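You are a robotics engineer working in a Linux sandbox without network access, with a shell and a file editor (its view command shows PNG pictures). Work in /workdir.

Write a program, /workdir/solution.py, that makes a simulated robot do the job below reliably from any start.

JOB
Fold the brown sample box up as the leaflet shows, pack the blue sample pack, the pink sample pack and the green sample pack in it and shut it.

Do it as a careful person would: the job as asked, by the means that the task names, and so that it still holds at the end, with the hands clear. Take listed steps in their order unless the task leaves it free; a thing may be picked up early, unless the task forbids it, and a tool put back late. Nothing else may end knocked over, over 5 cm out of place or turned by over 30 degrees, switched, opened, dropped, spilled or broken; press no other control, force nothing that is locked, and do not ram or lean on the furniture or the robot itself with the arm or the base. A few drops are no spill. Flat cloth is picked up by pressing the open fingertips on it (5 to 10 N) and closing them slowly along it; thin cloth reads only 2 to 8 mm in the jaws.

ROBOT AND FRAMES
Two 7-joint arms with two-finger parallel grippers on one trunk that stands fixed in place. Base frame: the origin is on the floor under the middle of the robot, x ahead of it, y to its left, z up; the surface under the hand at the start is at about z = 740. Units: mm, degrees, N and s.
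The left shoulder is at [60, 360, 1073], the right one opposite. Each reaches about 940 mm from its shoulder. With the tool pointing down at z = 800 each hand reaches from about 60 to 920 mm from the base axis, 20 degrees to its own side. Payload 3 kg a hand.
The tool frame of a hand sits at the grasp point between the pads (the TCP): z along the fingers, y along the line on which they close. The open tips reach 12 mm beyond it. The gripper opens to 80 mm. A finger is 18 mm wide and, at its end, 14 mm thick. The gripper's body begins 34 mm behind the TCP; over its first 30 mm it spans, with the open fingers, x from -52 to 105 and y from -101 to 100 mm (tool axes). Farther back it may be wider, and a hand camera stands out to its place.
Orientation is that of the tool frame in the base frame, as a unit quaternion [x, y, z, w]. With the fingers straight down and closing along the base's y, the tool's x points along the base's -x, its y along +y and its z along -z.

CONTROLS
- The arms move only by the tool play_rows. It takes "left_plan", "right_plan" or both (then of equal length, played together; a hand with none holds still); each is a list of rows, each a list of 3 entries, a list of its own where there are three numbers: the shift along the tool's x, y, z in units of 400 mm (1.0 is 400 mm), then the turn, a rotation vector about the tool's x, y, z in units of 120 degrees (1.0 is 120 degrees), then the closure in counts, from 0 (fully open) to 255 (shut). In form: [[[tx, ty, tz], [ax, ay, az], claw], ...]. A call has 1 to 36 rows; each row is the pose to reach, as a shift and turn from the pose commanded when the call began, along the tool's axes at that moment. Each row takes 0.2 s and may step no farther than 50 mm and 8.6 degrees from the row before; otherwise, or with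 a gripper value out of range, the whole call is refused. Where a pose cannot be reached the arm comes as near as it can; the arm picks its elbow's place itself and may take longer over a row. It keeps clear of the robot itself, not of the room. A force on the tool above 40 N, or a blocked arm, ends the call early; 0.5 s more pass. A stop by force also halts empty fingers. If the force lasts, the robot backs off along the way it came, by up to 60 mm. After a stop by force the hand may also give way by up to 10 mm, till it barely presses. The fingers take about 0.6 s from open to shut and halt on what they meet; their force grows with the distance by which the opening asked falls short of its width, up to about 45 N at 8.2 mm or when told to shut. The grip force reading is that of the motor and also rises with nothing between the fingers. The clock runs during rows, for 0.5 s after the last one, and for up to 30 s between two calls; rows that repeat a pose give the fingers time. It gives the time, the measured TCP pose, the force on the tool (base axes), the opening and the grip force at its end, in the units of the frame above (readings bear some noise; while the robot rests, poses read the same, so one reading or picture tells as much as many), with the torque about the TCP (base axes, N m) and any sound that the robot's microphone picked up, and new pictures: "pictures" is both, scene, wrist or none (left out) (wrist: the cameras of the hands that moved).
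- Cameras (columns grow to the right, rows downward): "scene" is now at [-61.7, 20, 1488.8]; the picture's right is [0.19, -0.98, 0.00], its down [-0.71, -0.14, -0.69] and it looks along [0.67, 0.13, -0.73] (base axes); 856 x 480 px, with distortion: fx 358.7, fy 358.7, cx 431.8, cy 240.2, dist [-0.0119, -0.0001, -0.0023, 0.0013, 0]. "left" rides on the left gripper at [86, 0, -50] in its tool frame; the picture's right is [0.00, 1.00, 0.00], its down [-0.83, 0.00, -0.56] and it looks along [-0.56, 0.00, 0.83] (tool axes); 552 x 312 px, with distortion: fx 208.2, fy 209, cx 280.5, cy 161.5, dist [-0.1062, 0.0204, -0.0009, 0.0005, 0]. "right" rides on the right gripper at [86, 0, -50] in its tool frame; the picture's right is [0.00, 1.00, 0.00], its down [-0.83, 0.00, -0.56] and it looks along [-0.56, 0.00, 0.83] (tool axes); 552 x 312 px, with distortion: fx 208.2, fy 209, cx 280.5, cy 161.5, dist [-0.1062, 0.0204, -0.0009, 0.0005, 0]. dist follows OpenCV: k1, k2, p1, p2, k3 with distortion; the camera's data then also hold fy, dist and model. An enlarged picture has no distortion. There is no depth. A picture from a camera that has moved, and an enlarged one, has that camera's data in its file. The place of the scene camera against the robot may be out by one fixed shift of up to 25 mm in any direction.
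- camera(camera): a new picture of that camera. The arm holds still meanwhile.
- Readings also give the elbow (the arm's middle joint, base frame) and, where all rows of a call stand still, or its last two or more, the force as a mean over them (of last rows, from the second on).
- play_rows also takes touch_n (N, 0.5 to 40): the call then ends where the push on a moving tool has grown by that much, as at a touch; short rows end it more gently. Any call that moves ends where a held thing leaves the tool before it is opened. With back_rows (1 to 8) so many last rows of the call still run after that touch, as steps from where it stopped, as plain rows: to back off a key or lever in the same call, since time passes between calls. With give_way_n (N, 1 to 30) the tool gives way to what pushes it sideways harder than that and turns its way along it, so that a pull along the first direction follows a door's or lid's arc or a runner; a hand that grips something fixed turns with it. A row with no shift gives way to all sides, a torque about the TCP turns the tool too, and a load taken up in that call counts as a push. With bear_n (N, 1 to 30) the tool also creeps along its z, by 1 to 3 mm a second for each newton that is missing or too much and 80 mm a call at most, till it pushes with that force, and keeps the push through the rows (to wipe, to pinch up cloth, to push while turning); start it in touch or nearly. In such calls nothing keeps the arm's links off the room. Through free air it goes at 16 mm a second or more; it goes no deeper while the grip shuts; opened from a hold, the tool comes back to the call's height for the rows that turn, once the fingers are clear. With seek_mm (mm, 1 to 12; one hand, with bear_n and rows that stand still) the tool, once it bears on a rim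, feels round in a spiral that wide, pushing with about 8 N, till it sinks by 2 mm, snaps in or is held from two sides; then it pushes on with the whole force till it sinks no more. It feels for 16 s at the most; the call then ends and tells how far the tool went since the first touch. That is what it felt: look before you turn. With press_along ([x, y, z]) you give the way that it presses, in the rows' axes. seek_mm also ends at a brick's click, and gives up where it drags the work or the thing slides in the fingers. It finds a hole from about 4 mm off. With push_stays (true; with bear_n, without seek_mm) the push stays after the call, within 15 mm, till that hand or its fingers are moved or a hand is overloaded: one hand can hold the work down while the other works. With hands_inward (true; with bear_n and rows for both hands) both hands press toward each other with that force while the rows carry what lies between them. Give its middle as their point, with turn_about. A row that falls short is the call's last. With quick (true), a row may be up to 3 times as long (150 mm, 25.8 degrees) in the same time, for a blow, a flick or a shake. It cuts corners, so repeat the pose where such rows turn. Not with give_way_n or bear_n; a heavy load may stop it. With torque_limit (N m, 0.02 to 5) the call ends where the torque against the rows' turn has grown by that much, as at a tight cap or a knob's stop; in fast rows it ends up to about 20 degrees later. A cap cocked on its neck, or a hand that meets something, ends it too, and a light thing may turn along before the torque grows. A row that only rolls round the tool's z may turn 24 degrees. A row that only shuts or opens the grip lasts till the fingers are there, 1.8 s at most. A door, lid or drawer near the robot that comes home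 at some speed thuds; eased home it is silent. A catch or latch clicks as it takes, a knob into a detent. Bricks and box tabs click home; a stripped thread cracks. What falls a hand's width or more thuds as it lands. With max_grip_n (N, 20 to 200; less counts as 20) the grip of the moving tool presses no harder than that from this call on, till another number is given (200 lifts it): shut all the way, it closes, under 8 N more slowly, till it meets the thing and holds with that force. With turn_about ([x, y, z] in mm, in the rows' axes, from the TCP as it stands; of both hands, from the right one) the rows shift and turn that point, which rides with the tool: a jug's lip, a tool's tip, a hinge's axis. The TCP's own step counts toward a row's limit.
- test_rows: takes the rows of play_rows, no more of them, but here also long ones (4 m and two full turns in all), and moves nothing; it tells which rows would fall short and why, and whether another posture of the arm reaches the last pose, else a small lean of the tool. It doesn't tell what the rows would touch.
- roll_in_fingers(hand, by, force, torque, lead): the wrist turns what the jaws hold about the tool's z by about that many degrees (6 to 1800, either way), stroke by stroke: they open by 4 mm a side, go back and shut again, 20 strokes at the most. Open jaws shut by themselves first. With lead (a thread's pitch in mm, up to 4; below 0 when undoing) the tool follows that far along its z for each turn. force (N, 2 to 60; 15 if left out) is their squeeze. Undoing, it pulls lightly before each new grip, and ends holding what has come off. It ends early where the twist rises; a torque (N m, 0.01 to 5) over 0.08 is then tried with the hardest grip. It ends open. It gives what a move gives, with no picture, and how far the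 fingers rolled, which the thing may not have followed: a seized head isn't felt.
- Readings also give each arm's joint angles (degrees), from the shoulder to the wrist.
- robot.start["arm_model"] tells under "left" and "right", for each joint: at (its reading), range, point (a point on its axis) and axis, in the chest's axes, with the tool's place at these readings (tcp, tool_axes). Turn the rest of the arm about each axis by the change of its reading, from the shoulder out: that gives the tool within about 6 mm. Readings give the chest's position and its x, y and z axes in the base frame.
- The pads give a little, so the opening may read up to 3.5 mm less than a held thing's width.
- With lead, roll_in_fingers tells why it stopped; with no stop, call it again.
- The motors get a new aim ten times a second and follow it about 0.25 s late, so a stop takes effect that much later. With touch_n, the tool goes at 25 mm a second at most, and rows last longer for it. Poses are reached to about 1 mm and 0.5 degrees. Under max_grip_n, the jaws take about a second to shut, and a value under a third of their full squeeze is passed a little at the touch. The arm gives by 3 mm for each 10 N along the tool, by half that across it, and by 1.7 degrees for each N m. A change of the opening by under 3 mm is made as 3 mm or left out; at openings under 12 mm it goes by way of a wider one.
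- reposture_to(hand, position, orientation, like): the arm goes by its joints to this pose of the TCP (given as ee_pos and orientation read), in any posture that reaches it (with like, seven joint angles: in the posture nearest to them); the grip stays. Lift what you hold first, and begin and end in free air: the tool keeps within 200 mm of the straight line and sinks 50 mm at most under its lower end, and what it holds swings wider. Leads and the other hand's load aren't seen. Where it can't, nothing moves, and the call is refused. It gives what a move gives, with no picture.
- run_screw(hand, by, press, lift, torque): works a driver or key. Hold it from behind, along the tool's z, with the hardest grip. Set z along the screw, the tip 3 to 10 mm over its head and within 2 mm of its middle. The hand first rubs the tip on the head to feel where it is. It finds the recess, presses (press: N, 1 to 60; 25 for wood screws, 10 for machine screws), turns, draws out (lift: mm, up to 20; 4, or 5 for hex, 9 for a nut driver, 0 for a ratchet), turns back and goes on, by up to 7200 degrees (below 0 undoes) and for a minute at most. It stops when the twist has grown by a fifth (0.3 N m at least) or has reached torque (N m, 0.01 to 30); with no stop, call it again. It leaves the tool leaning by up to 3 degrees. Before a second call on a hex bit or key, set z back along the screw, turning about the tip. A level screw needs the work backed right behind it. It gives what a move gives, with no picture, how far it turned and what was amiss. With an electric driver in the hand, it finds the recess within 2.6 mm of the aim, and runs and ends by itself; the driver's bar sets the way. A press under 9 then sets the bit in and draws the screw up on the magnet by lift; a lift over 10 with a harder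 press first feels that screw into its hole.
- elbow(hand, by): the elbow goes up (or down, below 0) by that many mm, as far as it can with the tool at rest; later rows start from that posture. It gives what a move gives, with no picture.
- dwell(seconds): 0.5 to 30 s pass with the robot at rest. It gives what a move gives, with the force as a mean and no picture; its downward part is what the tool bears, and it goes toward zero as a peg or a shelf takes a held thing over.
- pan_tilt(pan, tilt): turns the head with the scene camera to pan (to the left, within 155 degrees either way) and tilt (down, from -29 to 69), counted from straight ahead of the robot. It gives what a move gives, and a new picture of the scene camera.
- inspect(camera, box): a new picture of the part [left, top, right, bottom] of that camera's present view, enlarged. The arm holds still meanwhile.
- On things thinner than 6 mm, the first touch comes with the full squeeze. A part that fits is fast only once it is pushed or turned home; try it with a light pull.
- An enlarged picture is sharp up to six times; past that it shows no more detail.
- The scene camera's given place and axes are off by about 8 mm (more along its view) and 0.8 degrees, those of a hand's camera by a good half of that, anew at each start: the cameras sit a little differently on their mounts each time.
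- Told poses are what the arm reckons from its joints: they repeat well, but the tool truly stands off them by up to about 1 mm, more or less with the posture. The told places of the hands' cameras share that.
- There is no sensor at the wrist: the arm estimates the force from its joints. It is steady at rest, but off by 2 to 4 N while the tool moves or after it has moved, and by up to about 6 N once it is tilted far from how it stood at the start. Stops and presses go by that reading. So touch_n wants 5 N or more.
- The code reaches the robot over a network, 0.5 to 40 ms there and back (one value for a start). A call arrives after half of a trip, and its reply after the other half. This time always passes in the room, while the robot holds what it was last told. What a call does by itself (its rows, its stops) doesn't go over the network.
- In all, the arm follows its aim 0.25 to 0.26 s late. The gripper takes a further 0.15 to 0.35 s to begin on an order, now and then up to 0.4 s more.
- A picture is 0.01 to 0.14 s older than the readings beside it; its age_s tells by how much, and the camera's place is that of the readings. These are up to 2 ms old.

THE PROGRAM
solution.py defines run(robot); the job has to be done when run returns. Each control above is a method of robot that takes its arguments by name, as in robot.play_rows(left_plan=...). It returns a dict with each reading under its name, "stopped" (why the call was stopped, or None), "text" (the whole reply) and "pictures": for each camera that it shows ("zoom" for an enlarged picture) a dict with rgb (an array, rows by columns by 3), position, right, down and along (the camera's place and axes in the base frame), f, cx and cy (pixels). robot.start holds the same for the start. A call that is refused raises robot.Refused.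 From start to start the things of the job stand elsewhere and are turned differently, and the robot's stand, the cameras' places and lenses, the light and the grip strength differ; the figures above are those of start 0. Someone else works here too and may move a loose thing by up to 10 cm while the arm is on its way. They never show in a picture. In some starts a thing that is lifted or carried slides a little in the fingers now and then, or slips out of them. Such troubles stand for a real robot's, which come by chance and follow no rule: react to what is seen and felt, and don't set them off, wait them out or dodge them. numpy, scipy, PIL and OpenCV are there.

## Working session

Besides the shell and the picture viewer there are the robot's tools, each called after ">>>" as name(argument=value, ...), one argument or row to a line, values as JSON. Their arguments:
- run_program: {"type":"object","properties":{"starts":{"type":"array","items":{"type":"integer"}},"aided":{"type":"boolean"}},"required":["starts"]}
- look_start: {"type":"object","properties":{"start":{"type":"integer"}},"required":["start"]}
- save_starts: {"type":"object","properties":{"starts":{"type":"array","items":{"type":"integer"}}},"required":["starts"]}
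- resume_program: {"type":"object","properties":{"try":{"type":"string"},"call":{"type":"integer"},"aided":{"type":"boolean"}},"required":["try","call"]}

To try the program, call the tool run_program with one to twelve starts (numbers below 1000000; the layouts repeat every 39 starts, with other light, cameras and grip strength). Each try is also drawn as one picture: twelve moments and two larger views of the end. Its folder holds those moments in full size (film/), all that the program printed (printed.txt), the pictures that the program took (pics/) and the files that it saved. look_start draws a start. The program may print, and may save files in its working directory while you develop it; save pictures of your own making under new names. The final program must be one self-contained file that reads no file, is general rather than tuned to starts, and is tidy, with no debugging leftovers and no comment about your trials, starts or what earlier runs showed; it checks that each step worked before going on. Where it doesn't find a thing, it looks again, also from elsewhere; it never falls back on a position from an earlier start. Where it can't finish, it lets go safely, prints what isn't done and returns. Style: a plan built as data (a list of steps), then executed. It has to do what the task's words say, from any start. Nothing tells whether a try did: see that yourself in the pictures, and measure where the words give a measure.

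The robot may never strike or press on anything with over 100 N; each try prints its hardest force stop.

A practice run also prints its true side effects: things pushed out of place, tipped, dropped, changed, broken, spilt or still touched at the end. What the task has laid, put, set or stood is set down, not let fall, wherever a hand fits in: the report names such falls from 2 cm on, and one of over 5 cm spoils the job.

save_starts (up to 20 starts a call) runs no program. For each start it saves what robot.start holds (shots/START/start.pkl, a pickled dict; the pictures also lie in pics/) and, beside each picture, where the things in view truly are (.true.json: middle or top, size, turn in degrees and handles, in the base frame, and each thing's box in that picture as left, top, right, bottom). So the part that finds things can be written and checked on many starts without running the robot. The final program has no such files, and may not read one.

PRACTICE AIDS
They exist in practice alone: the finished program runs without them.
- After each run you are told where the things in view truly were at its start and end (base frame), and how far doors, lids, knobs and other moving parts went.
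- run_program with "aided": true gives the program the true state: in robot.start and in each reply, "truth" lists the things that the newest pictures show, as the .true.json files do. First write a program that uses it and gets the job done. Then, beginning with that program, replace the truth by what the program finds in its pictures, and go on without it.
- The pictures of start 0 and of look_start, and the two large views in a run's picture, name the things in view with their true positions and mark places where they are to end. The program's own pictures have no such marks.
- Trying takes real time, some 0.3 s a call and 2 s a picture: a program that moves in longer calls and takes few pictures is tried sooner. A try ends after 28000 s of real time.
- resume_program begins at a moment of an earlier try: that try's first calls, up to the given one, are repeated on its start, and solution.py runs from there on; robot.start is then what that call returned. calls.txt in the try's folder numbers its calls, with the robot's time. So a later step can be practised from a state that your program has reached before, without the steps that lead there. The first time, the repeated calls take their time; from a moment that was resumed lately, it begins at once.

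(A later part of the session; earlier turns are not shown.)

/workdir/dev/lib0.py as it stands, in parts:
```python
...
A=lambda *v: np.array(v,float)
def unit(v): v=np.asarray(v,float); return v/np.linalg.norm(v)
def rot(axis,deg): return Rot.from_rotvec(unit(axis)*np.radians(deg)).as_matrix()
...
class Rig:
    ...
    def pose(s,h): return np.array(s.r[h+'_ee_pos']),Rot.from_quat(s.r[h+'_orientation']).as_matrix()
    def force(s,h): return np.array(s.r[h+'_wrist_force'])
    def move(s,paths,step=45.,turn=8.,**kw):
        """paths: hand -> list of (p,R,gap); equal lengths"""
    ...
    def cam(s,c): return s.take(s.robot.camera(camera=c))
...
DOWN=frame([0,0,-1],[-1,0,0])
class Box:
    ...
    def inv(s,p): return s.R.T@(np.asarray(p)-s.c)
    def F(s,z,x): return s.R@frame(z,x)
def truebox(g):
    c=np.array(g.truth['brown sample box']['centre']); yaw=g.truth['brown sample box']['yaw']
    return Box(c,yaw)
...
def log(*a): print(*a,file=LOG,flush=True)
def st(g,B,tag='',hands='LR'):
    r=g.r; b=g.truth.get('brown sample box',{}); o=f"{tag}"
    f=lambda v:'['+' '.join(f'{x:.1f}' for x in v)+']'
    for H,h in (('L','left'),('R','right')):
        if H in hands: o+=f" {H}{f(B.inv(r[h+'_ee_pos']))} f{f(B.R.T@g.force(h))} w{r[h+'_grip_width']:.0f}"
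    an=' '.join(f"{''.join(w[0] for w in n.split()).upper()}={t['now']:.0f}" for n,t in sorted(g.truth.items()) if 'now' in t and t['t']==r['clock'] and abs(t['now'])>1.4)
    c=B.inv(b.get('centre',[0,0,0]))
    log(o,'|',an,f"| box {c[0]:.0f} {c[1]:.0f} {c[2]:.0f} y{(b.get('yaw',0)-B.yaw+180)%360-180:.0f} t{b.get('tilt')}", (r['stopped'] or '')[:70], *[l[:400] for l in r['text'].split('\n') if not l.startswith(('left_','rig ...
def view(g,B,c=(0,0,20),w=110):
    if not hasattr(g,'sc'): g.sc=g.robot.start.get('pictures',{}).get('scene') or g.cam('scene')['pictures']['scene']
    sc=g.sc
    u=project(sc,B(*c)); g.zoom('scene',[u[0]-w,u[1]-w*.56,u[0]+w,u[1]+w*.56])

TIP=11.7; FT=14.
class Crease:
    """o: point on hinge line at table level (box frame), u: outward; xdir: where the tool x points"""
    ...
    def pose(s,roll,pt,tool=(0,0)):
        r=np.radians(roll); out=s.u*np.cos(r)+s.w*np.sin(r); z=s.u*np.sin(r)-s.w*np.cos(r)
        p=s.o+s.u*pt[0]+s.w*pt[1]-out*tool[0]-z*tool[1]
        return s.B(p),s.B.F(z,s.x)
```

View /workdir/m.png

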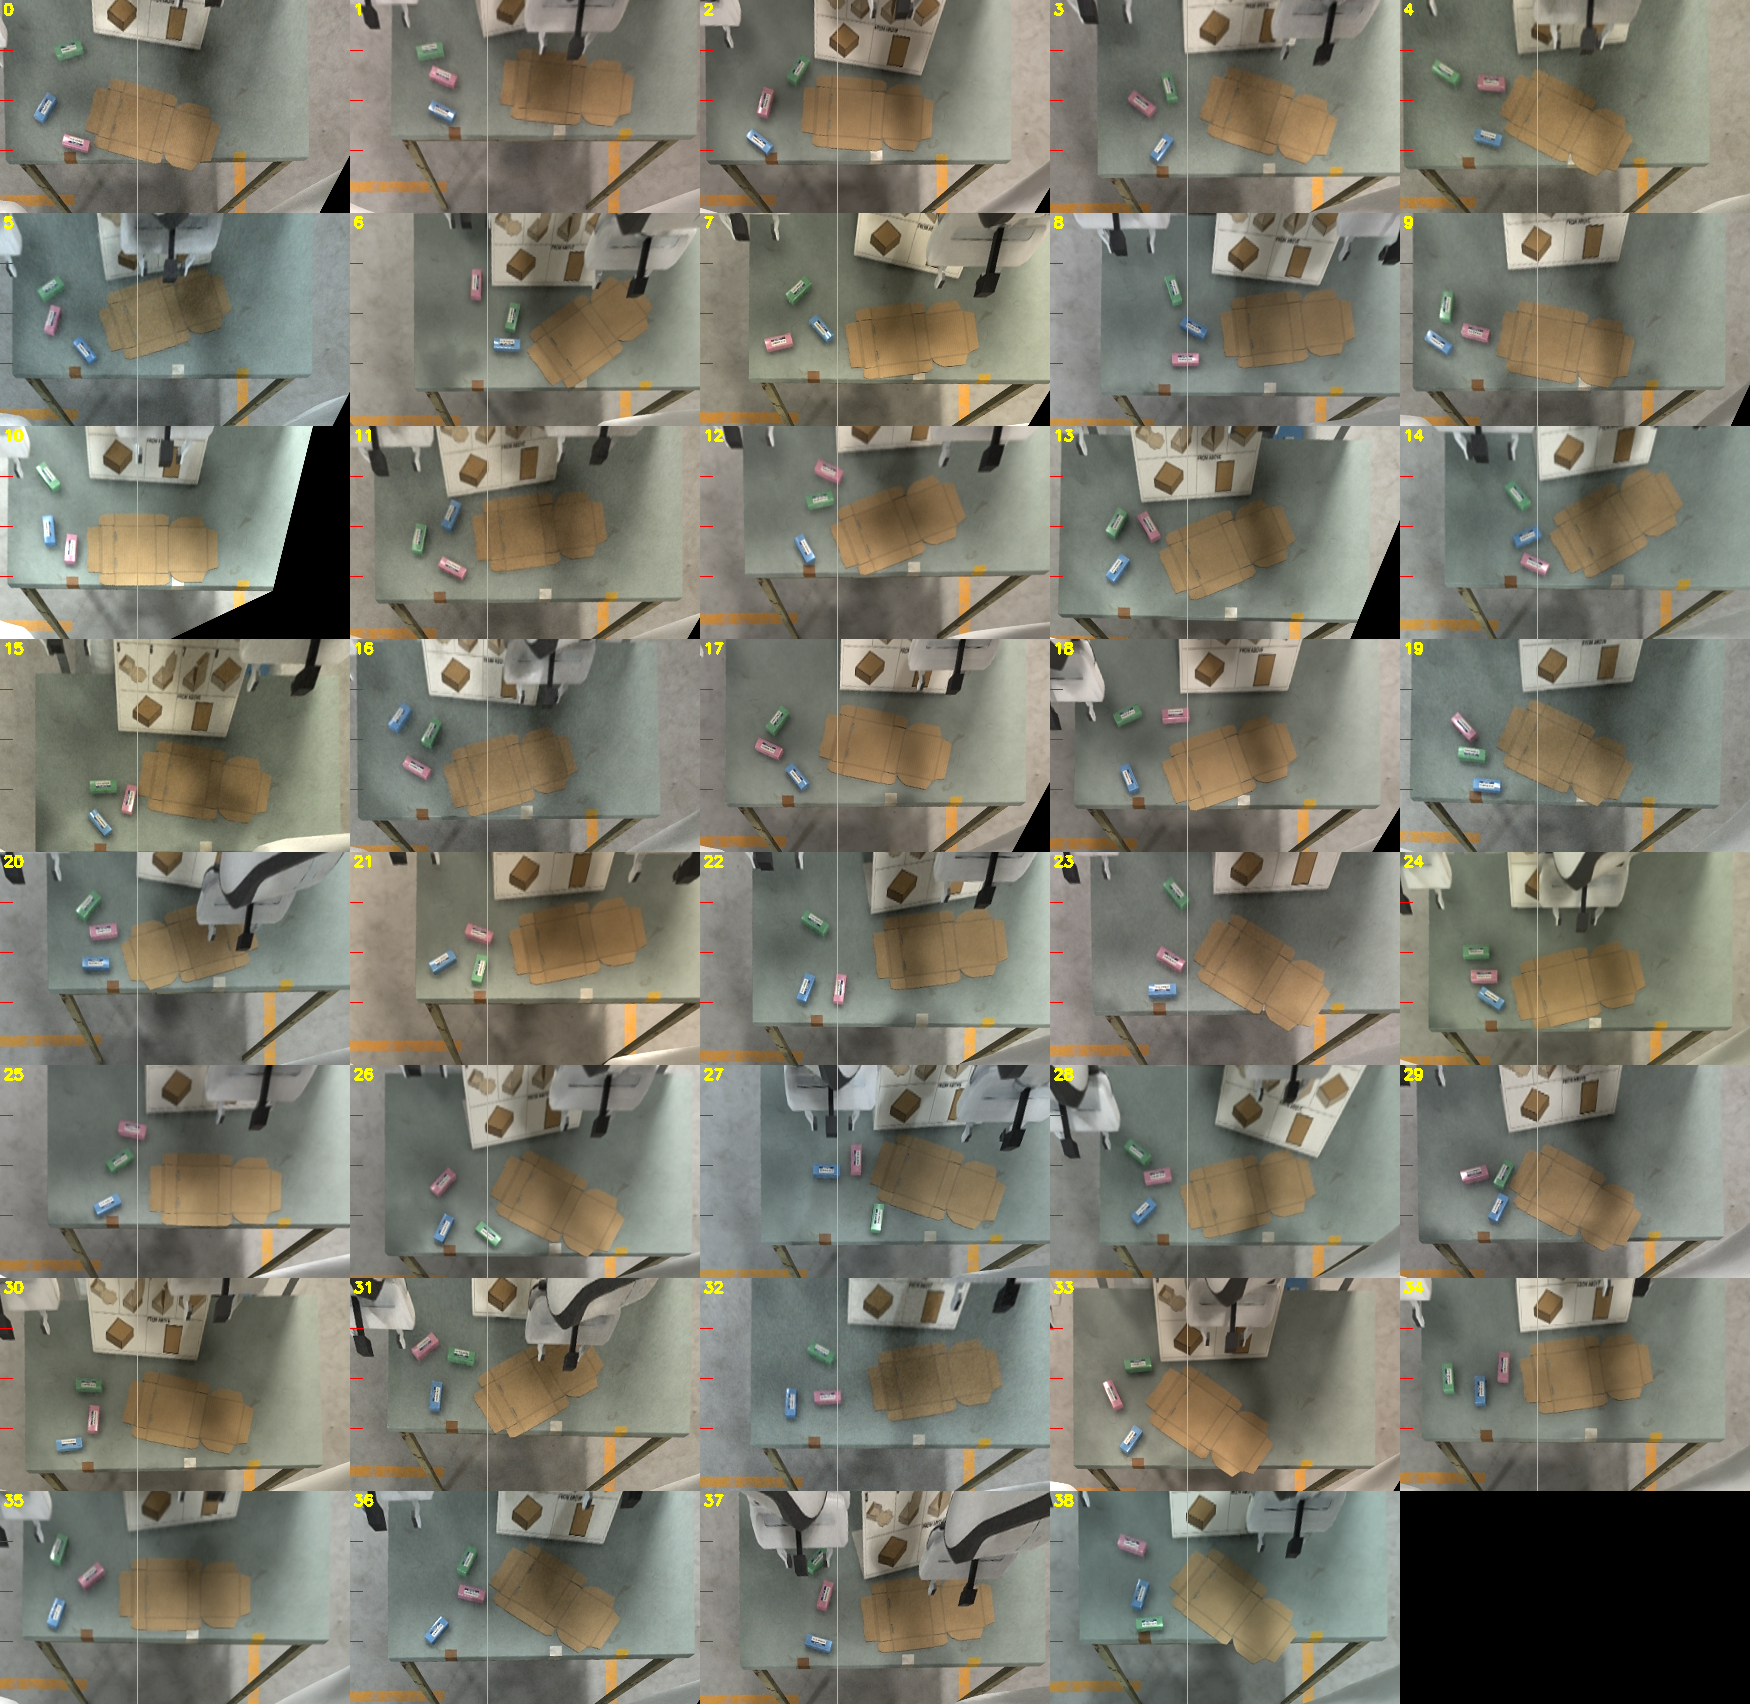

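```bash
cd /workdir; cat > dev/lib1.py <<'EOF'

UP=A(0,0,1); T=2.7; HW=9.
def split(R,h):
    """yaw from DOWN (unwrapped for this hand) and tilt vector"""
    z=R[:,2]; ax=np.cross(-UP,z); n=np.linalg.norm(ax)
    tv=ax/n*np.arctan2(n,-z[2]) if n>1e-9 else ax*0
    x=Rot.from_rotvec(-tv).apply(R[:,0]); yaw=np.degrees(np.arctan2(-x[1],-x[0])); mid=-90 if h=='left' else 90
    return (yaw-mid+180)%360-180+mid,tv
def travel(g,goals,high=None,**kw):
    """rise, cross over with joint-7 aware turning, come down"""
    paths={}; n=1
    for h,(p,R,gap) in goals.items():
        n=max(n,int(abs(split(R,h)[0]-split(g.cmd[h][1],h)[0])//30)+1)
    for h,(p,R,gap) in goals.items():
        p0,R0=g.cmd[h]; (y0,t0),(y1,t1)=split(R0,h),split(R,h)
        z=max(high or 0,p0[2],p[2]); a=A(p0[0],p0[1],z); b=A(p[0],p[1],z)
        paths[h]=[(a,R0,None)]+[(a+(b-a)*k,Rot.from_rotvec(t0+(t1-t0)*k).as_matrix()@rot(UP,y0+(y1-y0)*k)@DOWN,gap) for k in np.arange(1,n+1)/n]+[(p,R,gap)]
    return g.move(paths,**kw)
def park(g,*hs):
    travel(g,{h:(A(430,420 if h=='left' else -480,930),rot(UP,-60 if h=='left' else 60)@DOWN,None) for h in hs},high=860)
def hold(g,B,h,pt,cam,lean,deg,gap=0,h0=T):
    l=unit(A(*lean,0)); z=-UP*np.cos(np.radians(deg))-l*np.sin(np.radians(deg))
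    R=B.F(z,A(*cam,0))
    cs=[R@A(a*HW,b*(FT+gap/2),TIP) for a in(-1,1) for b in (-1,1)]
    low=min(c[2] for c in cs); c=np.mean([c for c in cs if c[2]<low+.5],0)
    return lambda dz:(B(*pt,h0+dz)-c,R,gap)
def mroll(g,h,C):
    z=C.B.R.T@g.pose(h)[1][:,2]; return np.degrees(np.arctan2(z@C.u,-z[2]))
EOF
cat > dev/e6.py <<'EOF'
def pry(g,B,h,C,L,top=58,press=9,sq=5,rate=.1,cuts=(),G=79.):
    H=h[0].upper()
    def s(t): st(g,B,t+f" mr{mroll(g,h,C):.1f} gf{g.r[h+'_gripper_force']} W{g.r[h+'_grip_width']}",H)
    o=(G/2,TIP)
    travel(g,{h:(*C.pose(-3,(L+6,8),o),G)},high=840)
    g.move({h:[(*C.pose(-3,(L+6,-1),o),G)]},step=4); s('land')
    g.move({h:[(*C.pose(-3,(L-3,-1),o),G)]},step=4); s('slide')
    x0=B.inv(g.pose(h)[0])@C.u-B.inv(C.B(C.o))@C.u+G/2-L
    def at(a,gap,pr=press,lead=None):
        t=np.radians(a); P=A(L*np.cos(t)+T/2*np.sin(t),T/2+L*np.sin(t)-T/2*np.cos(t))
        r=np.degrees(np.arcsin((P[1]-T)/(gap+FT))); lead=pr*2.7*(gap/2+FT)*1.7e-3 if lead is None else lead
        p,R=C.pose(r,(P[0]+x0,P[1]),(gap/2,TIP))
        return p-UP*pr,C.pose(r+lead,(0,0))[1],gap
    g.move({h:[at(0,G,lead=1)]},step=2,turn=.5); s('press')
    g.move({h:[at(0,G-sq,lead=1)]*3}); s('close')
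    b=G+FT-L; rows=[]
    for a in [0,1,2,3.5,5,7,10]+list(range(14,top+1,4)):
        t=np.radians(a); gap=np.hypot(b+L*np.cos(t),L*np.sin(t))-FT-sq-rate*a-min(a,3)
        rows.append(at(a,gap))
        if a in cuts: g.move({h:rows}); rows=[]; s(f'a{a} gap{gap:.0f}')
    if rows: g.move({h:rows}); s('top')
    p,R=g.cmd[h]
    g.move({h:[(p+UP*press,R,None),(p+UP*(press+5),R,min(80,gap+15)),(p+UP*60,R,None)]}); st(g,B,'off',H)
def run(robot):
    g=Rig(robot); B=truebox(g); st(g,B)
    park(g,'left')
    pry(g,B,'right',Crease(B,(-91.5,0),(-1,0),(0,1)),48.1,cuts=(2,5,10,18,26,34,42,50))
    g.cam('scene'); B=truebox(g)
    pry(g,B,'right',Crease(B,(91.5,0),(1,0),(0,1)),48.1)
    g.cam('scene'); B=truebox(g)
    pry(g,B,'right',Crease(B,(87,220),(1,0),(0,1)),39.5,G=70)
    g.cam('scene'); B=truebox(g)
    pry(g,B,'right',Crease(B,(-87,220),(-1,0),(0,1)),39.5,G=79)
    park(g,'right'); view(g,B,(0,80,0),130); st(g,B)
EOF
./mk e6
```

```text
(no output)
```

>>> run_program(
  starts=[10],
  aided=true,
)

```text
start 10: the program ran to its end; ended at 67 s after 42 calls; force stops 2, the hardest at 40 N; side effects: none; picture: runs/015_start10/film.png
truly, at the start (base frame, mm): brown sample box middle [577.0, 4.0, 741.0], turned -179.0 degrees; blue sample pack middle [639.0, 333.0, 749.0], turned -175.0 degrees; brown sample box inside top [577.0, 3.0, 743.0], turned -179.0 degrees; pink sample pack middle [569.0, 249.0, 749.0], turned -6.0 degrees; green sample pack middle [843.0, 336.0, 749.0], turned 37.0 degrees; brown sample box right side middle [462.0, 3.0, 741.0], turned to 0.0 degrees (shut 90.0, open 0.0); brown sample box inner wall middle [575.0, 164.0, 741.0], turned to 0.0 degrees (shut 90.0, open 0.0); brown sample box back wall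 middle [579.0, -101.0, 741.0], turned to -0.0 degrees (shut 90.0, open 0.0); brown sample box right back ear middle [463.0, -103.0, 741.0], turned to 0.0 degrees (shut 90.0, open 0.0); brown sample box wall top middle [575.0, 137.0, 741.0], turned to -0.0 degrees (shut 90.0, open 0.0); brown sample box front wall middle [576.0, 110.0, 741.0], turned to -0.0 degrees (shut 90.0, open 0.0); brown sample box right front ear middle [460.0, 110.0, 741.0], turned to -0.0 degrees (shut 90.0, open 0.0); brown sample box left side middle [693.0, 6.0, 741.0], turned to 0.0 degrees (shut 90.0, open 0.0); brown sample box lid middle [580.0, -202.0, 741.0], turned to 0.0 degrees (shut 90.0, open 0.0); brown sample box left back ear middle [694.0, -99.0, 741.0], turned to 0.0 degrees (shut 90.0, open 0.0); brown sample box right lid wing middle [475.0, -207.0, 741.0], turned to 0.0 degrees (shut 90.0, open 0.0)
truly, at the end (base frame, mm): brown sample box middle [577.0, 5.0, 742.0], turned -179.0 degrees; blue sample pack middle [639.0, 333.0, 749.0], turned -175.0 degrees; brown sample box inside top [577.0, 3.0, 743.0], turned -179.0 degrees; pink sample pack middle [569.0, 249.0, 749.0], turned -6.0 degrees; green sample pack middle [843.0, 336.0, 749.0], turned 37.0 degrees; brown sample box lid flap middle [585.0, -297.0, 742.0], turned to 0.5 degrees (shut 90.0, open 0.0); brown sample box right lid wing middle [477.0, -207.0, 742.0], turned to 0.3 degrees (shut 90.0, open 0.0); brown sample box inner wall middle [573.0, 165.0, 742.0], turned to -0.0 degrees (shut 90.0, open 0.0); brown sample box right front ear middle [458.0, 109.0, 742.0], turned to 0.1 degrees (shut 90.0, open 0.0); brown sample box wall top middle [573.0, 138.0, 742.0], turned to 0.0 degrees (shut 90.0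, open 0.0); brown sample box lid middle [582.0, -201.0, 741.0], turned to 0.1 degrees (shut 90.0, open 0.0); brown sample box front wall middle [574.0, 110.0, 742.0], turned to 0.1 degrees (shut 90.0, open 0.0); brown sample box right back ear middle [464.0, -103.0, 742.0], turned to 0.3 degrees (shut 90.0, open 0.0); brown sample box left lid wing middle [688.0, -202.0, 742.0], turned to 1.4 degrees (shut 90.0, open 0.0); brown sample box left front ear middle [689.0, 115.0, 742.0], turned to 0.0 degrees (shut 90.0, open 0.0); brown sample box back wall middle [580.0, -101.0, 742.0], turned to -0.1 degrees (shut 90.0, open 0.0)
truly, parts that move: brown sample box right side turns from 90 (shut) to 0 (open) degrees: 0 at the start, 0 to 0.2 on the way, 0.2 at the end; brown sample box inner wall turns from 90 (shut) to 0 (open) degrees: 0 at the start, 0 to 0 on the way, -0 at the end; brown sample box back wall turns from 90 (shut) to 0 (open) degrees: -0 at the start, -0.2 to 0.1 on the way, -0.1 at the end; brown sample box right back ear turns from 90 (shut) to 0 (open) degrees: 0 at the start, 0 to 0.3 on the way, 0.3 at the end; brown sample box wall top turns from 90 (shut) to 0 (open) degrees: -0 at the start, -0 to -0 on the way, 0 at the end; brown sample box front wall turns from 90 (shut) to 0 (open) degrees: -0 at the start, -0 to 0.1 on the way, 0.1 at the end; brown sample box right front ear turns from 90 (shut) to 0 (open) degrees: -0 at the start, -0 to 0.1 on the way, 0.1 at the end; brown sample box left side turns from 90 (shut) to 0 (open) degrees: 0 at the start, 0 to 1.2 on the way, 0.9 at the end
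```

```bash
cd /workdir; ./L
```

```text
 L[-9.3 -371.7 232.9] f[0.0 0.0 0.0] w80 R[49.9 38.8 304.8] f[0.0 0.0 0.0] w80 |  | box 0 0 1 y0 t0 
land mr-2.6 gf0.1 W79.9 R[-107.3 0.5 14.5] f[1.3 0.9 3.4] w80 |  | box 0 0 1 y0 t0 
slide mr-2.5 gf0.0 W79.9 R[-99.4 0.5 14.3] f[-2.0 1.0 3.2] w80 |  | box 1 -0 2 y0 t0 
press mr-1.6 gf0.0 W79.9 R[-99.9 0.0 13.5] f[5.8 4.6 18.8] w80 |  | box 1 -0 1 y0 t0 
close mr-1.8 gf0.0 W79.9 R[-101.0 -1.4 13.7] f[2.0 -0.1 5.2] w80 |  | box 3 -0 1 y0 t0 stopped in row 3 (right hand): the force on the tool passed its limit  stops so far: 1, the hardest at 40 N
a2 gap72 mr0.5 gf9.6 W75.6 R[-102.2 -1.3 15.0] f[6.5 -0.1 19.9] w76 |  | box -1 0 1 y0 t0  stops so far: 1, the hardest at 40 N
a5 gap70 mr2.2 gf2.9 W72.9 R[-102.8 -1.3 16.3] f[8.4 1.2 20.8] w73 |  | box -2 -1 1 y0 t0  stops so far: 1, the hardest at 40 N
a10 gap70 mr4.7 gf2.1 W71.0 R[-101.9 -1.6 17.8] f[7.7 -0.0 20.1] w71 |  | box -3 -1 1 y0 t0  stops so far: 1, the hardest at 40 N
a18 gap68 mr9.7 gf0.6 W68.5 R[-100.4 -0.9 21.0] f[4.9 1.3 20.1] w68 |  | box -5 0 1 y0 t0  stops so far: 1, the hardest at 40 N
a26 gap66 mr14.5 gf0.7 W65.8 R[-98.7 -1.2 24.7] f[4.6 -0.3 17.8] w66 |  | box -6 -1 1 y0 t0  stops so far: 1, the hardest at 40 N
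a34 gap64 mr19.3 gf0.0 W62.9 R[-96.4 -1.1 27.5] f[5.7 1.3 19.1] w63 |  | box -7 -1 1 y0 t0  stops so far: 1, the hardest at 40 N
a42 gap61 mr24.6 gf0.0 W59.6 R[-94.2 -1.2 30.3] f[5.4 -0.2 18.7] w60 |  | box -8 -1 1 y0 t0  stops so far: 1, the hardest at 40 N
a50 gap57 mr30.3 gf0.0 W55.9 R[-90.5 -1.2 32.6] f[4.9 1.9 19.2] w56 |  | box -10 -1 1 y0 t0  stops so far: 1, the hardest at 40 N
top mr36.4 gf0.1 W53.1 R[-87.4 -1.1 35.0] f[4.8 0.7 21.4] w53 |  | box -11 -1 1 y0 t0  stops so far: 1, the hardest at 40 N
off R[-88.6 1.2 85.9] f[-0.6 -0.8 3.8] w68 |  | box -9 1 1 y0 t0  stops so far: 1, the hardest at 40 N
land mr-2.9 gf0.3 W79.7 R[106.5 0.5 14.1] f[1.5 -0.1 8.8] w80 |  | box 0 0 1 y0 t0  stops so far: 1, the hardest at 40 N
slide mr-2.5 gf0.0 W79.4 R[103.6 -1.1 14.0] f[-0.6 -0.5 0.8] w79 |  | box 0 0 1 y0 t0 stopped in row 3 (right hand): the force on the tool passed its limit  stops so far: 2, the hardest at 40 N
press mr-1.9 gf0.0 W78.8 R[102.5 -1.1 13.5] f[2.8 0.4 19.0] w79 |  | box 0 0 1 y0 t0  stops so far: 2, the hardest at 40 N
close mr-1.9 gf5.0 W75.9 R[102.3 -1.0 13.5] f[-2.7 0.0 19.3] w76 |  | box 1 -0 1 y0 t0  stops so far: 2, the hardest at 40 N
top mr34.9 gf0.1 W54.5 R[87.8 -0.7 34.7] f[-2.1 -1.0 15.4] w54 |  | box 10 -1 1 y1 t0  stops so far: 2, the hardest at 40 N
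off R[92.9 1.0 86.3] f[0.3 -1.6 -1.5] w69 |  | box 10 -0 1 y1 t0  stops so far: 2, the hardest at 40 N
land mr-2.8 gf0.1 W68.9 R[98.0 220.5 14.4] f[0.1 -0.3 4.3] w69 |  | box 0 0 1 y0 t0  stops so far: 2, the hardest at 40 N
slide mr-2.8 gf0.4 W69.0 R[89.0 220.5 14.4] f[1.0 0.3 5.5] w69 |  | box -3 -1 2 y0 t0  stops so far: 2, the hardest at 40 N
press mr-1.8 gf0.3 W69.0 R[88.4 220.4 13.7] f[6.5 0.9 24.1] w69 |  | box -3 -1 2 y0 t0  stops so far: 2, the hardest at 40 N
close mr-1.8 gf8.3 W68.2 R[88.7 220.4 13.8] f[0.6 0.7 23.4] w68 |  | box -3 -1 2 y0 t0  stops so far: 2, the hardest at 40 N
top mr31.7 gf0.2 W45.2 R[75.7 220.4 30.9] f[-2.9 -0.2 13.6] w45 |  | box -1 -1 2 y0 t0  stops so far: 2, the hardest at 40 N
off R[80.3 220.5 84.3] f[1.6 -1.0 -0.8] w61 |  | box 1 -1 2 y0 t0  stops so far: 2, the hardest at 40 N
land mr-2.8 gf0.1 W79.1 R[-94.5 220.2 14.8] f[1.1 -0.7 2.0] w79 |  | box 0 0 2 y0 t0  stops so far: 2, the hardest at 40 N
slide mr-2.6 gf0.7 W79.4 R[-86.2 220.5 14.5] f[-1.9 -1.2 1.6] w79 |  | box 1 -0 2 y0 t0  stops so far: 2, the hardest at 40 N
press mr-1.5 gf1.5 W79.9 R[-87.0 220.6 13.6] f[5.2 0.6 18.0] w80 |  | box 1 -0 2 y0 t0  stops so far: 2, the hardest at 40 N
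close mr-1.5 gf6.4 W77.1 R[-89.4 220.1 13.7] f[5.3 -2.3 17.9] w77 |  | box -1 0 2 y0 t0  stops so far: 2, the hardest at 40 N
top mr28.7 gf0.0 W53.2 R[-78.8 219.9 31.5] f[3.5 1.0 16.8] w53 | LLW=2 | box -3 -1 2 y0 t0  stops so far: 2, the hardest at 40 N
off R[-79.2 219.9 84.6] f[0.0 -1.9 2.3] w69 |  | box -2 -1 2 y-1 t0  stops so far: 2, the hardest at 40 N
 L[130.6 -420.5 190.7] f[-0.0 -0.9 -1.0] w80 R[162.0 478.6 191.9] f[2.1 -0.7 1.5] w69 |  | box -2 -1 2 y-1 t0  stops so far: 2, the hardest at 40 N
```

```bash
cd /workdir; cat > dev/e7.py <<'EOF'
def probe(g,B,h,C,L,name,press,sq,seat=3,G=77.,r0=-3):
    H=h[0].upper()
    def s(t):
        p,R=g.pose(h); W=g.r[h+'_grip_width']; o=B.inv(p+R[:,2]*TIP); y=B.R.T@R[:,1]; y*=np.sign(y@C.u)
        c=B.inv(g.truth['brown sample box']['centre'])
        out=o+y*W/2; inn=o-y*W/2
        log(f"{t} mr{mroll(g,h,C):.1f} gf{g.r[h+'_gripper_force']} W{W} out u{(out-C.o)@C.u:.1f} z{out[2]:.1f} in u{(inn-C.o)@C.u:.1f} z{inn[2]:.1f} box u{c@C.u:.0f} f{B.R.T@g.force(h)} tq{B.R.T@g.r[h+'_ft_torque']} ang {g.truth[name]['now']}",(g.r['stopped'] or '')[:30])
    o=(G/2,TIP)
    travel(g,{h:(*C.pose(r0,(L+6,8),o),G)},high=790)
    g.move({h:[(*C.pose(r0,(L+6,0),o),G)]},step=4); s('land')
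    g.move({h:[(*C.pose(r0,(L-seat,0),o),G)]},step=3); s('slide')
    piv=L-seat-G
    g.move({h:[(*C.pose(-1.5,(piv,2.7-press),(-G/2,TIP)),G)]},step=2,turn=.5); s('press')
    g0=G-sq
    g.move({h:[(*C.pose(-1.5,(piv+sq/2,2.7-press),(-g0/2,TIP)),g0)]*3}); s('close')
    for r in (-.7,0,.6,1.2,1.8,2.5,3.5,5,8):
        g.move({h:[(*C.pose(r,(piv+sq/2,2.7-press),(-g0/2,TIP)),g0)]}); s(f'r{r}')
    p,R=g.cmd[h]; g.move({h:[(p+UP*40,R,None)]})
def run(robot):
    g=Rig(robot); B=truebox(g)
    park(g,'left')
    probe(g,B,'right',Crease(B,(-91.5,0),(-1,0),(0,1)),48.1,'left side',9,4)
    B=truebox(g)
    probe(g,B,'right',Crease(B,(-91.5,0),(-1,0),(0,1)),48.1,'left side',10,6,seat=5)
EOF
./mk e7
```

```text
(no output)
```

>>> run_program(
  starts=[10],
  aided=true,
)

```text
start 10: the program ran to its end; ended at 33 s after 31 calls; force stops 0; side effects: none; picture: runs/016_start10/film.png
truly, at the start (base frame, mm): brown sample box middle [577.0, 4.0, 741.0], turned -179.0 degrees; blue sample pack middle [639.0, 333.0, 749.0], turned -175.0 degrees; brown sample box inside top [577.0, 3.0, 743.0], turned -179.0 degrees; pink sample pack middle [569.0, 249.0, 749.0], turned -6.0 degrees; green sample pack middle [843.0, 336.0, 749.0], turned 37.0 degrees; brown sample box right side middle [462.0, 3.0, 741.0], turned to 0.0 degrees (shut 90.0, open 0.0); brown sample box inner wall middle [575.0, 164.0, 741.0], turned to 0.0 degrees (shut 90.0, open 0.0); brown sample box back wall middle [579.0, -101.0, 741.0], turned to -0.0 degrees (shut 90.0, open 0.0); brown sample box right back ear middle [463.0, -103.0, 741.0], turned to 0.0 degrees (shut 90.0, open 0.0); brown sample box wall top middle [575.0, 137.0, 741.0], turned to -0.0 degrees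 (shut 90.0, open 0.0); brown sample box front wall middle [576.0, 110.0, 741.0], turned to -0.0 degrees (shut 90.0, open 0.0); brown sample box right front ear middle [460.0, 110.0, 741.0], turned to -0.0 degrees (shut 90.0, open 0.0); brown sample box left side middle [693.0, 6.0, 741.0], turned to 0.0 degrees (shut 90.0, open 0.0); brown sample box lid middle [580.0, -202.0, 741.0], turned to 0.0 degrees (shut 90.0, open 0.0); brown sample box left back ear middle [694.0, -99.0, 741.0], turned to 0.0 degrees (shut 90.0, open 0.0); brown sample box right lid wing middle [475.0, -207.0, 741.0], turned to 0.0 degrees (shut 90.0, open 0.0)
truly, at the end (base frame, mm): brown sample box middle [567.0, 3.0, 741.0], turned -178.0 degrees; blue sample pack middle [639.0, 333.0, 749.0], turned -175.0 degrees; brown sample box inside top [567.0, 1.0, 743.0], turned -178.0 degrees; pink sample pack middle [569.0, 249.0, 749.0], turned -6.0 degrees; green sample pack middle [843.0, 336.0, 749.0], turned 37.0 degrees; brown sample box left side middle [683.0, 6.0, 742.0], turned to 0.8 degrees (shut 90.0, open 0.0); brown sample box left back ear middle [686.0, -99.0, 742.0], turned to 0.1 degrees (shut 90.0, open 0.0); brown sample box left front ear middle [680.0, 113.0, 742.0], turned to 0.0 degrees (shut 90.0, open 0.0); brown sample box back wall middle [570.0, -103.0, 742.0], turned to 0.0 degrees (shut 90.0, open 0.0); brown sample box front wall middle [564.0, 108.0, 742.0], turned to 0.1 degrees (shut 90.0, open 0.0); brown sample box wall top middle [564.0, 136.0, 742.0], turned to -0.0 degrees (shut 90.0, open 0.0); brown sample box inner wall middle [563.0, 163.0, 742.0], turned to -0.0 degrees (shut 90.0, open 0.0); brown sample box left lid wing middle [679.0,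 -204.0, 742.0], turned to 0.0 degrees (shut 90.0, open 0.0); brown sample box right side middle [452.0, -1.0, 742.0], turned to 0.0 degrees (shut 90.0, open 0.0); brown sample box lid middle [573.0, -204.0, 742.0], turned to -0.0 degrees (shut 90.0, open 0.0); brown sample box right back ear middle [455.0, -106.0, 742.0], turned to 0.0 degrees (shut 90.0, open 0.0)
truly, parts that move: brown sample box right side turns from 90 (shut) to 0 (open) degrees: 0 at the start, 0 to 0 on the way, 0 at the end; brown sample box inner wall turns from 90 (shut) to 0 (open) degrees: 0 at the start, 0 to 0 on the way, -0 at the end; brown sample box back wall turns from 90 (shut) to 0 (open) degrees: -0 at the start, -0 to 0.1 on the way, 0 at the end; brown sample box right back ear turns from 90 (shut) to 0 (open) degrees: 0 at the start, 0 to 0 on the way, 0 at the end; brown sample box wall top turns from 90 (shut) to 0 (open) degrees: -0 at the start, -0 to -0 on the way, -0 at the end; brown sample box front wall turns from 90 (shut) to 0 (open) degrees: -0 at the start, -0 to 0.1 on the way, 0.1 at the end; brown sample box right front ear turns from 90 (shut) to 0 (open) degrees: -0 at the start, -0 to -0 on the way, -0 at the end; brown sample box left side turns from 90 (shut) to 0 (open) degrees: 0 at the start, 0 to 8.8 on the way, 0.8 at the end
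```

```bash
cd /workdir; ./L
```

```text
land mr-2.8 gf0.1 W77.0 out u54.5 z1.2 in u-22.4 z4.9 box u0 f[ 0.7 -0.   1.1] tq[0.1 0.1 0.3] ang 0.0 
slide mr-2.6 gf1.0 W77.4 out u46.1 z1.0 in u-31.2 z4.5 box u-2 f[-1.8  1.2  3.5] tq[0.1 0.  0.1] ang -0.0 
press mr-1.8 gf0.0 W76.7 out u46.4 z0.6 in u-30.3 z3.0 box u-2 f[ 3.7  5.1 18.4] tq[ 0.2 -0.4  0. ] ang 0.0 
close mr-1.7 gf5.3 W75.0 out u46.0 z0.8 in u-28.9 z3.0 box u-2 f[ 1.2  3.3 17.5] tq[ 0.2 -0.6 -0. ] ang 0.0 
r-0.7 mr-1.2 gf5.2 W74.9 out u46.0 z1.4 in u-28.9 z3.0 box u-2 f[-1.5  1.8 16.3] tq[ 0.1 -0.7  0.2] ang 0.8 
r0 mr-0.8 gf5.4 W74.9 out u46.1 z2.1 in u-28.8 z3.1 box u-2 f[-2.2  2.1 15.9] tq[-0.  -0.8  0.3] ang 1.4 
r0.6 mr-0.4 gf5.7 W74.9 out u46.1 z2.6 in u-28.8 z3.2 box u-2 f[-1.2  2.  16.7] tq[ 0.  -0.7  0.2] ang 2.0 
r1.2 mr0.5 gf5.1 W74.8 out u45.9 z3.7 in u-28.9 z3.1 box u-2 f[-1.6  2.2 16.5] tq[ 0.2 -0.9  0.1] ang 3.4 
r1.8 mr0.8 gf4.7 W74.8 out u45.9 z4.1 in u-28.9 z3.1 box u-2 f[-2.4  2.2 15.9] tq[-0.1 -0.9  0.1] ang 3.8 
r2.5 mr1.7 gf4.5 W74.8 out u45.8 z5.5 in u-28.9 z3.3 box u-2 f[-2.8  3.6 15.2] tq[-0.1 -0.8  0.3] ang 5.4 
r3.5 mr2.4 gf4.3 W74.6 out u45.7 z6.5 in u-28.9 z3.3 box u-2 f[-4.2  2.9 15. ] tq[ 0.1 -0.8  0.3] ang 6.5 
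r5 mr4.1 gf4.1 W74.5 out u45.3 z8.7 in u-29.0 z3.4 box u-2 f[-3.4  1.7 17.8] tq[ 0.1 -1.1  0.2] ang 8.8 
r8 mr7.1 gf0.0 W72.2 out u42.6 z12.6 in u-29.1 z3.6 box u-2 f[ 1.3  5.  17.5] tq[-0.1 -0.8  0.4] ang 0.0 
land mr-2.8 gf0.1 W76.4 out u53.7 z1.2 in u-22.6 z4.8 box u0 f[1.8 0.2 4.3] tq[ 0.2 -0.   0.1] ang 0.0 
slide mr-2.6 gf1.0 W77.0 out u43.7 z1.2 in u-33.2 z4.7 box u-4 f[-1.  -0.7  1.4] tq[ 0.2 -0.1 -0.2] ang -0.0 
press mr-1.7 gf0.3 W76.7 out u44.0 z1.2 in u-32.7 z3.4 box u-4 f[ 5.2  4.  19.8] tq[ 0.1 -0.2  0. ] ang 0.0 
close mr-1.9 gf4.7 W72.7 out u42.4 z1.1 in u-30.3 z3.5 box u-6 f[ 3.6  3.  20.8] tq[ 0.  -0.4  0.2] ang 0.1 
r-0.7 mr-1.5 gf3.9 W72.7 out u42.3 z1.4 in u-30.3 z3.4 box u-6 f[ 1.   3.8 20.3] tq[ 0.1 -0.9  0.3] ang 0.5 
r0 mr-1.1 gf4.4 W72.7 out u42.3 z2.0 in u-30.3 z3.4 box u-6 f[-0.2  3.1 19. ] tq[ 0.  -0.8  0.3] ang 1.1 
r0.6 mr-0.2 gf4.1 W72.5 out u42.3 z2.5 in u-30.2 z2.9 box u-6 f[ 1.7  3.9 17.9] tq[-0.1 -1.1  0.4] ang 2.5 
r1.2 mr-0.2 gf3.8 W72.5 out u42.3 z2.6 in u-30.2 z2.8 box u-6 f[ 1.8  3.9 18.2] tq[-0.1 -1.1  0.4] ang 2.4 
r1.8 mr0.9 gf3.8 W72.4 out u42.3 z4.4 in u-30.1 z3.2 box u-6 f[ 1.8  1.  18. ] tq[ 0.2 -0.9  0.1] ang 4.0 
r2.5 mr1.4 gf4.2 W72.4 out u42.3 z5.0 in u-30.1 z3.2 box u-6 f[ 1.2  1.4 19.2] tq[ 0.3 -1.1  0.2] ang 4.5 
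r3.5 mr2.0 gf3.5 W72.2 out u42.0 z5.5 in u-30.2 z2.9 box u-6 f[ 0.8  2.  18.7] tq[ 0.2 -1.1  0.2] ang 5.2 
r5 mr4.1 gf0.0 W70.7 out u40.2 z8.3 in u-30.3 z3.2 box u-6 f[ 2.6  2.9 18.6] tq[ 0.2 -0.9  0.3] ang 0.8 
r8 mr6.6 gf0.1 W70.6 out u40.0 z11.4 in u-30.1 z3.3 box u-6 f[ 1.3  1.2 20.2] tq[ 0.  -1.3  0.3] ang 0.8 
```

```bash
cd /workdir; cat > dev/e6.py <<'EOF'
def pry(g,B,h,C,L,name,top=58,press=10,sq=4,rate=.12,push=4,drag=.15,cuts=(),G=79.):
    def s(t):
        p,R=g.pose(h); W=g.r[h+'_grip_width']; o=B.inv(p+R[:,2]*TIP); y=B.R.T@R[:,1]; y*=np.sign(y@C.u)
        c=B.inv(g.truth['brown sample box']['centre'])
        out=o+y*W/2; inn=o-y*W/2; f=B.R.T@g.force(h)
        log(f"{t} mr{mroll(g,h,C):.1f} gf{g.r[h+'_gripper_force']} W{W} out u{(out-C.o)@C.u:.1f} z{out[2]:.1f} in u{(inn-C.o)@C.u:.1f} z{inn[2]:.1f} box u{c@C.u:.0f} fu{f@C.u:.0f} fz{f[2]:.0f} ang {g.truth[name]['now']}",(g.r['stopped'] or '')[:50])
    o=(G/2,TIP)
    travel(g,{h:(*C.pose(-3,(L+6,8),o),G)},high=830)
    g.move({h:[(*C.pose(-3,(L+6,.5),o),G)]},step=4)
    g.move({h:[(*C.pose(-3,(L-4,.5),o),G)]},step=3); s('slide')
    x0=-4
    def at(a,gap,push,lead=None):
        t=np.radians(a); P=A(L*np.cos(t)+T/2*np.sin(t),T/2+L*np.sin(t)-T/2*np.cos(t))
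        r=np.degrees(np.arcsin((P[1]-T)/(gap+FT))); lead=press*2.2*(gap/2+FT)*1.7e-3 if lead is None else lead
        p,R=C.pose(r,(P[0]+x0-push,P[1]),(gap/2,TIP))
        return p-UP*press,C.pose(r+lead,(0,0))[1],gap
    g.move({h:[at(0,G,0,lead=.7)]},step=2,turn=.5); s('press')
    g.move({h:[at(0,G,push/2,lead=.7),at(0,G,push,lead=.7)]+[at(0,G-sq,push+sq/2,lead=.7)]*3}); s('close')
    b=G+FT-L; rows=[]
    for a in [0,1,2,3.5,5,7,10]+list(range(14,top+1,4)):
        t=np.radians(a); geo=np.hypot(b+L*np.cos(t),L*np.sin(t))-FT; gap=geo-sq-rate*a
        rows.append(at(a,gap,push+(geo-gap)/2+drag*a))
        if a in cuts: g.move({h:rows}); rows=[]; s(f'a{a} gap{gap:.0f}')
    if rows: g.move({h:rows}); s('top')
    p,R=g.cmd[h]
    g.move({h:[(p+UP*press,R,None),(p+UP*(press+5),R,min(80,gap+15)),(p+UP*60,R,None)]}); s('off')
def run(robot):
    g=Rig(robot); B=truebox(g); st(g,B)
    park(g,'left')
    pry(g,B,'right',Crease(B,(-91.5,0),(-1,0),(0,1)),48.1,'left side',cuts=(2,5,10,14,18,26,34,42,50))
    g.cam('scene'); B=truebox(g)
    pry(g,B,'right',Crease(B,(91.5,0),(1,0),(0,1)),48.1,'right side')
    g.cam('scene'); B=truebox(g)
    pry(g,B,'right',Crease(B,(87,220),(1,0),(0,1)),39.5,'right lid wing',G=70)
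    g.cam('scene'); B=truebox(g)
    pry(g,B,'right',Crease(B,(-87,220),(-1,0),(0,1)),39.5,'left lid wing',G=79)
    park(g,'right'); view(g,B,(0,80,0),130); st(g,B)
EOF
./mk e6
```

```text
(no output)
```

>>> run_program(
  starts=[28],
  aided=true,
)

```text
start 28: the program ran to its end; ended at 66 s after 43 calls; force stops 7, the hardest at 40 N; side effects: none; picture: runs/017_start28/film.png
truly, at the start (base frame, mm): brown sample box middle [566.0, -166.0, 741.0], turned -166.0 degrees; blue sample pack middle [501.0, 170.0, 749.0], turned 135.0 degrees; brown sample box inside top [566.0, -168.0, 743.0], turned -166.0 degrees; pink sample pack middle [638.0, 117.0, 749.0], turned -80.0 degrees; green sample pack middle [730.0, 196.0, 749.0], turned -128.0 degrees; brown sample box back wall middle [591.0, -269.0, 741.0], turned to -0.0 degrees (shut 90.0, open 0.0); brown sample box left back ear middle [703.0, -241.0, 741.0], turned to 0.0 degrees (shut 90.0, open 0.0); brown sample box left side middle [678.0, -138.0, 741.0], turned to 0.0 degrees (shut 90.0, open 0.0); brown sample box lid middle [616.0, -366.0, 741.0], turned to 0.0 degrees (shut 90.0, open 0.0); brown sample box left lid wing middle [719.0, -344.0, 741.0], turned to 0.0 degrees (shut 90.0, open 0.0); leaflet middle [874.0, -334.0, 873.0], turned -109.0 degrees; brown sample box right back ear middle [479.0, -296.0, 741.0], turned to 0.0 degrees (shut 90.0, open 0.0); brown sample box right side middle [454.0, -194.0, 741.0], turned to 0.0 degrees (shut 90.0, open 0.0); brown sample box right lid wing middle [514.0, -395.0, 741.0], turned to 0.0 degrees (shut 90.0, open 0.0); brown sample box front wall middle [541.0, -63.0, 741.0], turned to -0.0 degrees (shut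 90.0, open 0.0); brown sample box left front ear middle [652.0, -34.0, 741.0], turned to -0.0 degrees (shut 90.0, open 0.0)
truly, at the end (base frame, mm): brown sample box middle [565.0, -167.0, 742.0], turned -167.0 degrees; blue sample pack middle [501.0, 170.0, 749.0], turned 135.0 degrees; brown sample box inside top [565.0, -169.0, 743.0], turned -167.0 degrees; pink sample pack middle [638.0, 117.0, 749.0], turned -80.0 degrees; green sample pack middle [730.0, 196.0, 749.0], turned -128.0 degrees; brown sample box right lid wing middle [509.0, -395.0, 742.0], turned to 0.6 degrees (shut 90.0, open 0.0); brown sample box right back ear middle [476.0, -296.0, 742.0], turned to 0.3 degrees (shut 90.0, open 0.0); brown sample box lid flap middle [633.0, -462.0, 742.0], turned to 0.3 degrees (shut 90.0, open 0.0); brown sample box lid middle [611.0, -368.0, 741.0], turned to 0.0 degrees (shut 90.0, open 0.0); brown sample box back wall middle [589.0, -270.0, 742.0], turned to -0.0 degrees (shut 90.0, open 0.0); brown sample box right side middle [452.0, -193.0, 742.0], turned to 0.1 degrees (shut 90.0, open 0.0); brown sample box left lid wing middle [715.0, -348.0, 743.0], turned to 3.2 degrees (shut 90.0, open 0.0); brown sample box left back ear middle [701.0, -244.0, 742.0], turned to 0.3 degrees (shut 90.0, open 0.0); brown sample box right front ear middle [428.0, -88.0, 742.0], turned to 0.2 degrees (shut 90.0, open 0.0)
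truly, parts that move: brown sample box back wall turns from 90 (shut) to 0 (open) degrees: -0 at the start, -0.1 to 0.1 on the way, -0 at the end; brown sample box left back ear turns from 90 (shut) to 0 (open) degrees: 0 at the start, 0 to 0.3 on the way, 0.3 at the end; brown sample box left side turns from 90 (shut) to 0 (open) degrees: 0 at the start, 0 to 10.8 on the way, 0.3 at the end; brown sample box lid turns from 90 (shut) to 0 (open) degrees: 0 at the start, -0.1 to 0.1 on the way, 0 at the end; brown sample box left lid wing turns from 90 (shut) to 0 (open) degrees: 0 at the start, 0 to 3.2 on the way, 3.2 at the end; brown sample box right back ear turns from 90 (shut) to 0 (open) degrees: 0 at the start, 0 to 0.3 on the way, 0.3 at the end; brown sample box right side turns from 90 (shut) to 0 (open) degrees: 0 at the start, 0 to 0.3 on the way, 0.1 at the end; brown sample box right lid wing turns from 90 (shut) to 0 (open) degrees: 0 at the start, 0 to 0.6 on the way, 0.6 at the end
```

```bash
cd /workdir; ./L
```

```text
 L[-28.3 -424.8 251.7] f[0.0 0.0 0.0] w80 R[-52.8 93.2 233.1] f[0.0 0.0 0.0] w80 |  | box 0 0 1 y0 t0 
slide mr-2.8 gf0.1 W80.0 out u45.4 z1.6 in u-34.5 z5.5 box u-2 fu4 fz5 ang -0.0 
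press mr-1.6 gf0.1 W80.0 out u45.9 z1.0 in u-34.1 z3.2 box u-2 fu-2 fz26 ang 0.0 
close mr-1.6 gf12.9 W79.0 out u44.9 z1.0 in u-34.1 z3.2 box u-2 fu8 fz22 ang 0.1 
a2 gap75 mr0.3 gf12.8 W78.9 out u44.6 z3.7 in u-34.3 z3.3 box u-3 fu8 fz24 ang 3.2 
a5 gap74 mr2.0 gf12.1 W78.8 out u44.4 z6.2 in u-34.4 z3.5 box u-3 fu9 fz20 ang 6.0 
a10 gap73 mr4.7 gf12.7 W77.6 out u41.7 z10.0 in u-35.6 z3.7 box u-5 fu8 fz21 ang 10.8 
a14 gap73 mr5.4 gf0.0 W80.0 out u41.1 z12.1 in u-38.5 z4.6 box u-9 fu1 fz5 ang 0.2 stopped in row 1 (right hand): the force on the to
a18 gap72 mr9.7 gf0.1 W71.0 out u35.7 z16.1 in u-34.2 z4.1 box u-5 fu3 fz24 ang 0.2 
a26 gap69 mr14.3 gf0.0 W70.3 out u33.7 z22.4 in u-34.4 z5.0 box u-5 fu6 fz21 ang 0.2 
a34 gap67 mr19.6 gf0.1 W65.3 out u26.9 z28.0 in u-34.7 z6.1 box u-5 fu8 fz23 ang 0.2 
a42 gap64 mr24.6 gf0.0 W64.9 out u22.8 z34.0 in u-36.2 z6.9 box u-6 fu9 fz21 ang 0.2 
a50 gap60 mr25.6 gf0.0 W60.3 out u17.9 z35.2 in u-36.5 z9.1 box u-6 fu-1 fz6 ang 0.2 stopped in row 2 (right hand): the force on the to
top mr34.9 gf0.1 W54.5 out u6.4 z40.2 in u-38.3 z9.0 box u-7 fu4 fz23 ang 0.3 
off mr35.3 gf0.1 W71.4 out u10.1 z94.5 in u-48.2 z53.2 box u-16 fu1 fz1 ang 0.3 
slide mr-2.0 gf0.0 W79.4 out u47.2 z1.4 in u-32.1 z4.2 box u-3 fu1 fz1 ang 0.0 stopped in row 4 (right hand): the force on the to
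press mr-1.6 gf0.2 W79.6 out u47.8 z1.1 in u-31.7 z3.3 box u-3 fu13 fz36 ang 0.0 
close mr-1.7 gf0.2 W79.2 out u46.5 z1.1 in u-32.7 z3.5 box u-3 fu3 fz7 ang 0.1 stopped in row 2 (right hand): the force on the to
top mr-1.8 gf0.4 W75.3 out u38.0 z1.2 in u-37.2 z3.6 box u-10 fu1 fz6 ang 0.0 stopped in row 3 (right hand): the force on the to
off mr-1.6 gf0.1 W71.2 out u35.9 z60.7 in u-35.3 z62.7 box u-15 fu-1 fz1 ang 0.0 
slide mr-2.2 gf2.0 W69.4 out u36.6 z1.3 in u-32.7 z3.9 box u-1 fu3 fz6 ang -0.0 
press mr-1.7 gf1.1 W69.3 out u34.7 z0.9 in u-34.5 z2.9 box u-3 fu10 fz32 ang 0.1 
close mr-1.6 gf0.3 W79.6 out u37.5 z1.2 in u-42.1 z3.4 box u-4 fu-2 fz3 ang 0.1 stopped in row 3 (right hand): the force on the to
top mr30.5 gf0.1 W45.5 out u-2.2 z31.3 in u-41.4 z8.2 box u-10 fu4 fz26 ang 0.4 
off mr31.5 gf0.0 W63.4 out u7.3 z87.3 in u-46.8 z54.2 box u-13 fu-2 fz2 ang 0.6 
slide mr-2.9 gf0.6 W79.7 out u36.4 z1.4 in u-43.2 z5.4 box u-2 fu4 fz4 ang -0.0 
press mr-1.6 gf0.1 W79.4 out u36.1 z0.9 in u-43.3 z3.1 box u-2 fu-7 fz26 ang 0.1 
close mr-1.4 gf12.6 W78.9 out u35.6 z1.0 in u-43.3 z3.0 box u-2 fu7 fz21 ang 0.1 
top mr27.9 gf0.1 W55.2 out u1.5 z34.0 in u-47.3 z8.1 box u-11 fu6 fz19 ang 3.2 
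off mr27.8 gf0.0 W71.5 out u6.4 z88.2 in u-56.8 z54.8 box u-13 fu-0 fz2 ang 3.2 
 L[-8.2 -603.4 190.1] f[-0.1 -0.3 -1.1] w80 R[223.8 266.4 190.6] f[-1.8 1.9 1.9] w72 |  | box 13 -1 2 y-2 t0  stops so far: 7, the hardest at 40 N
```

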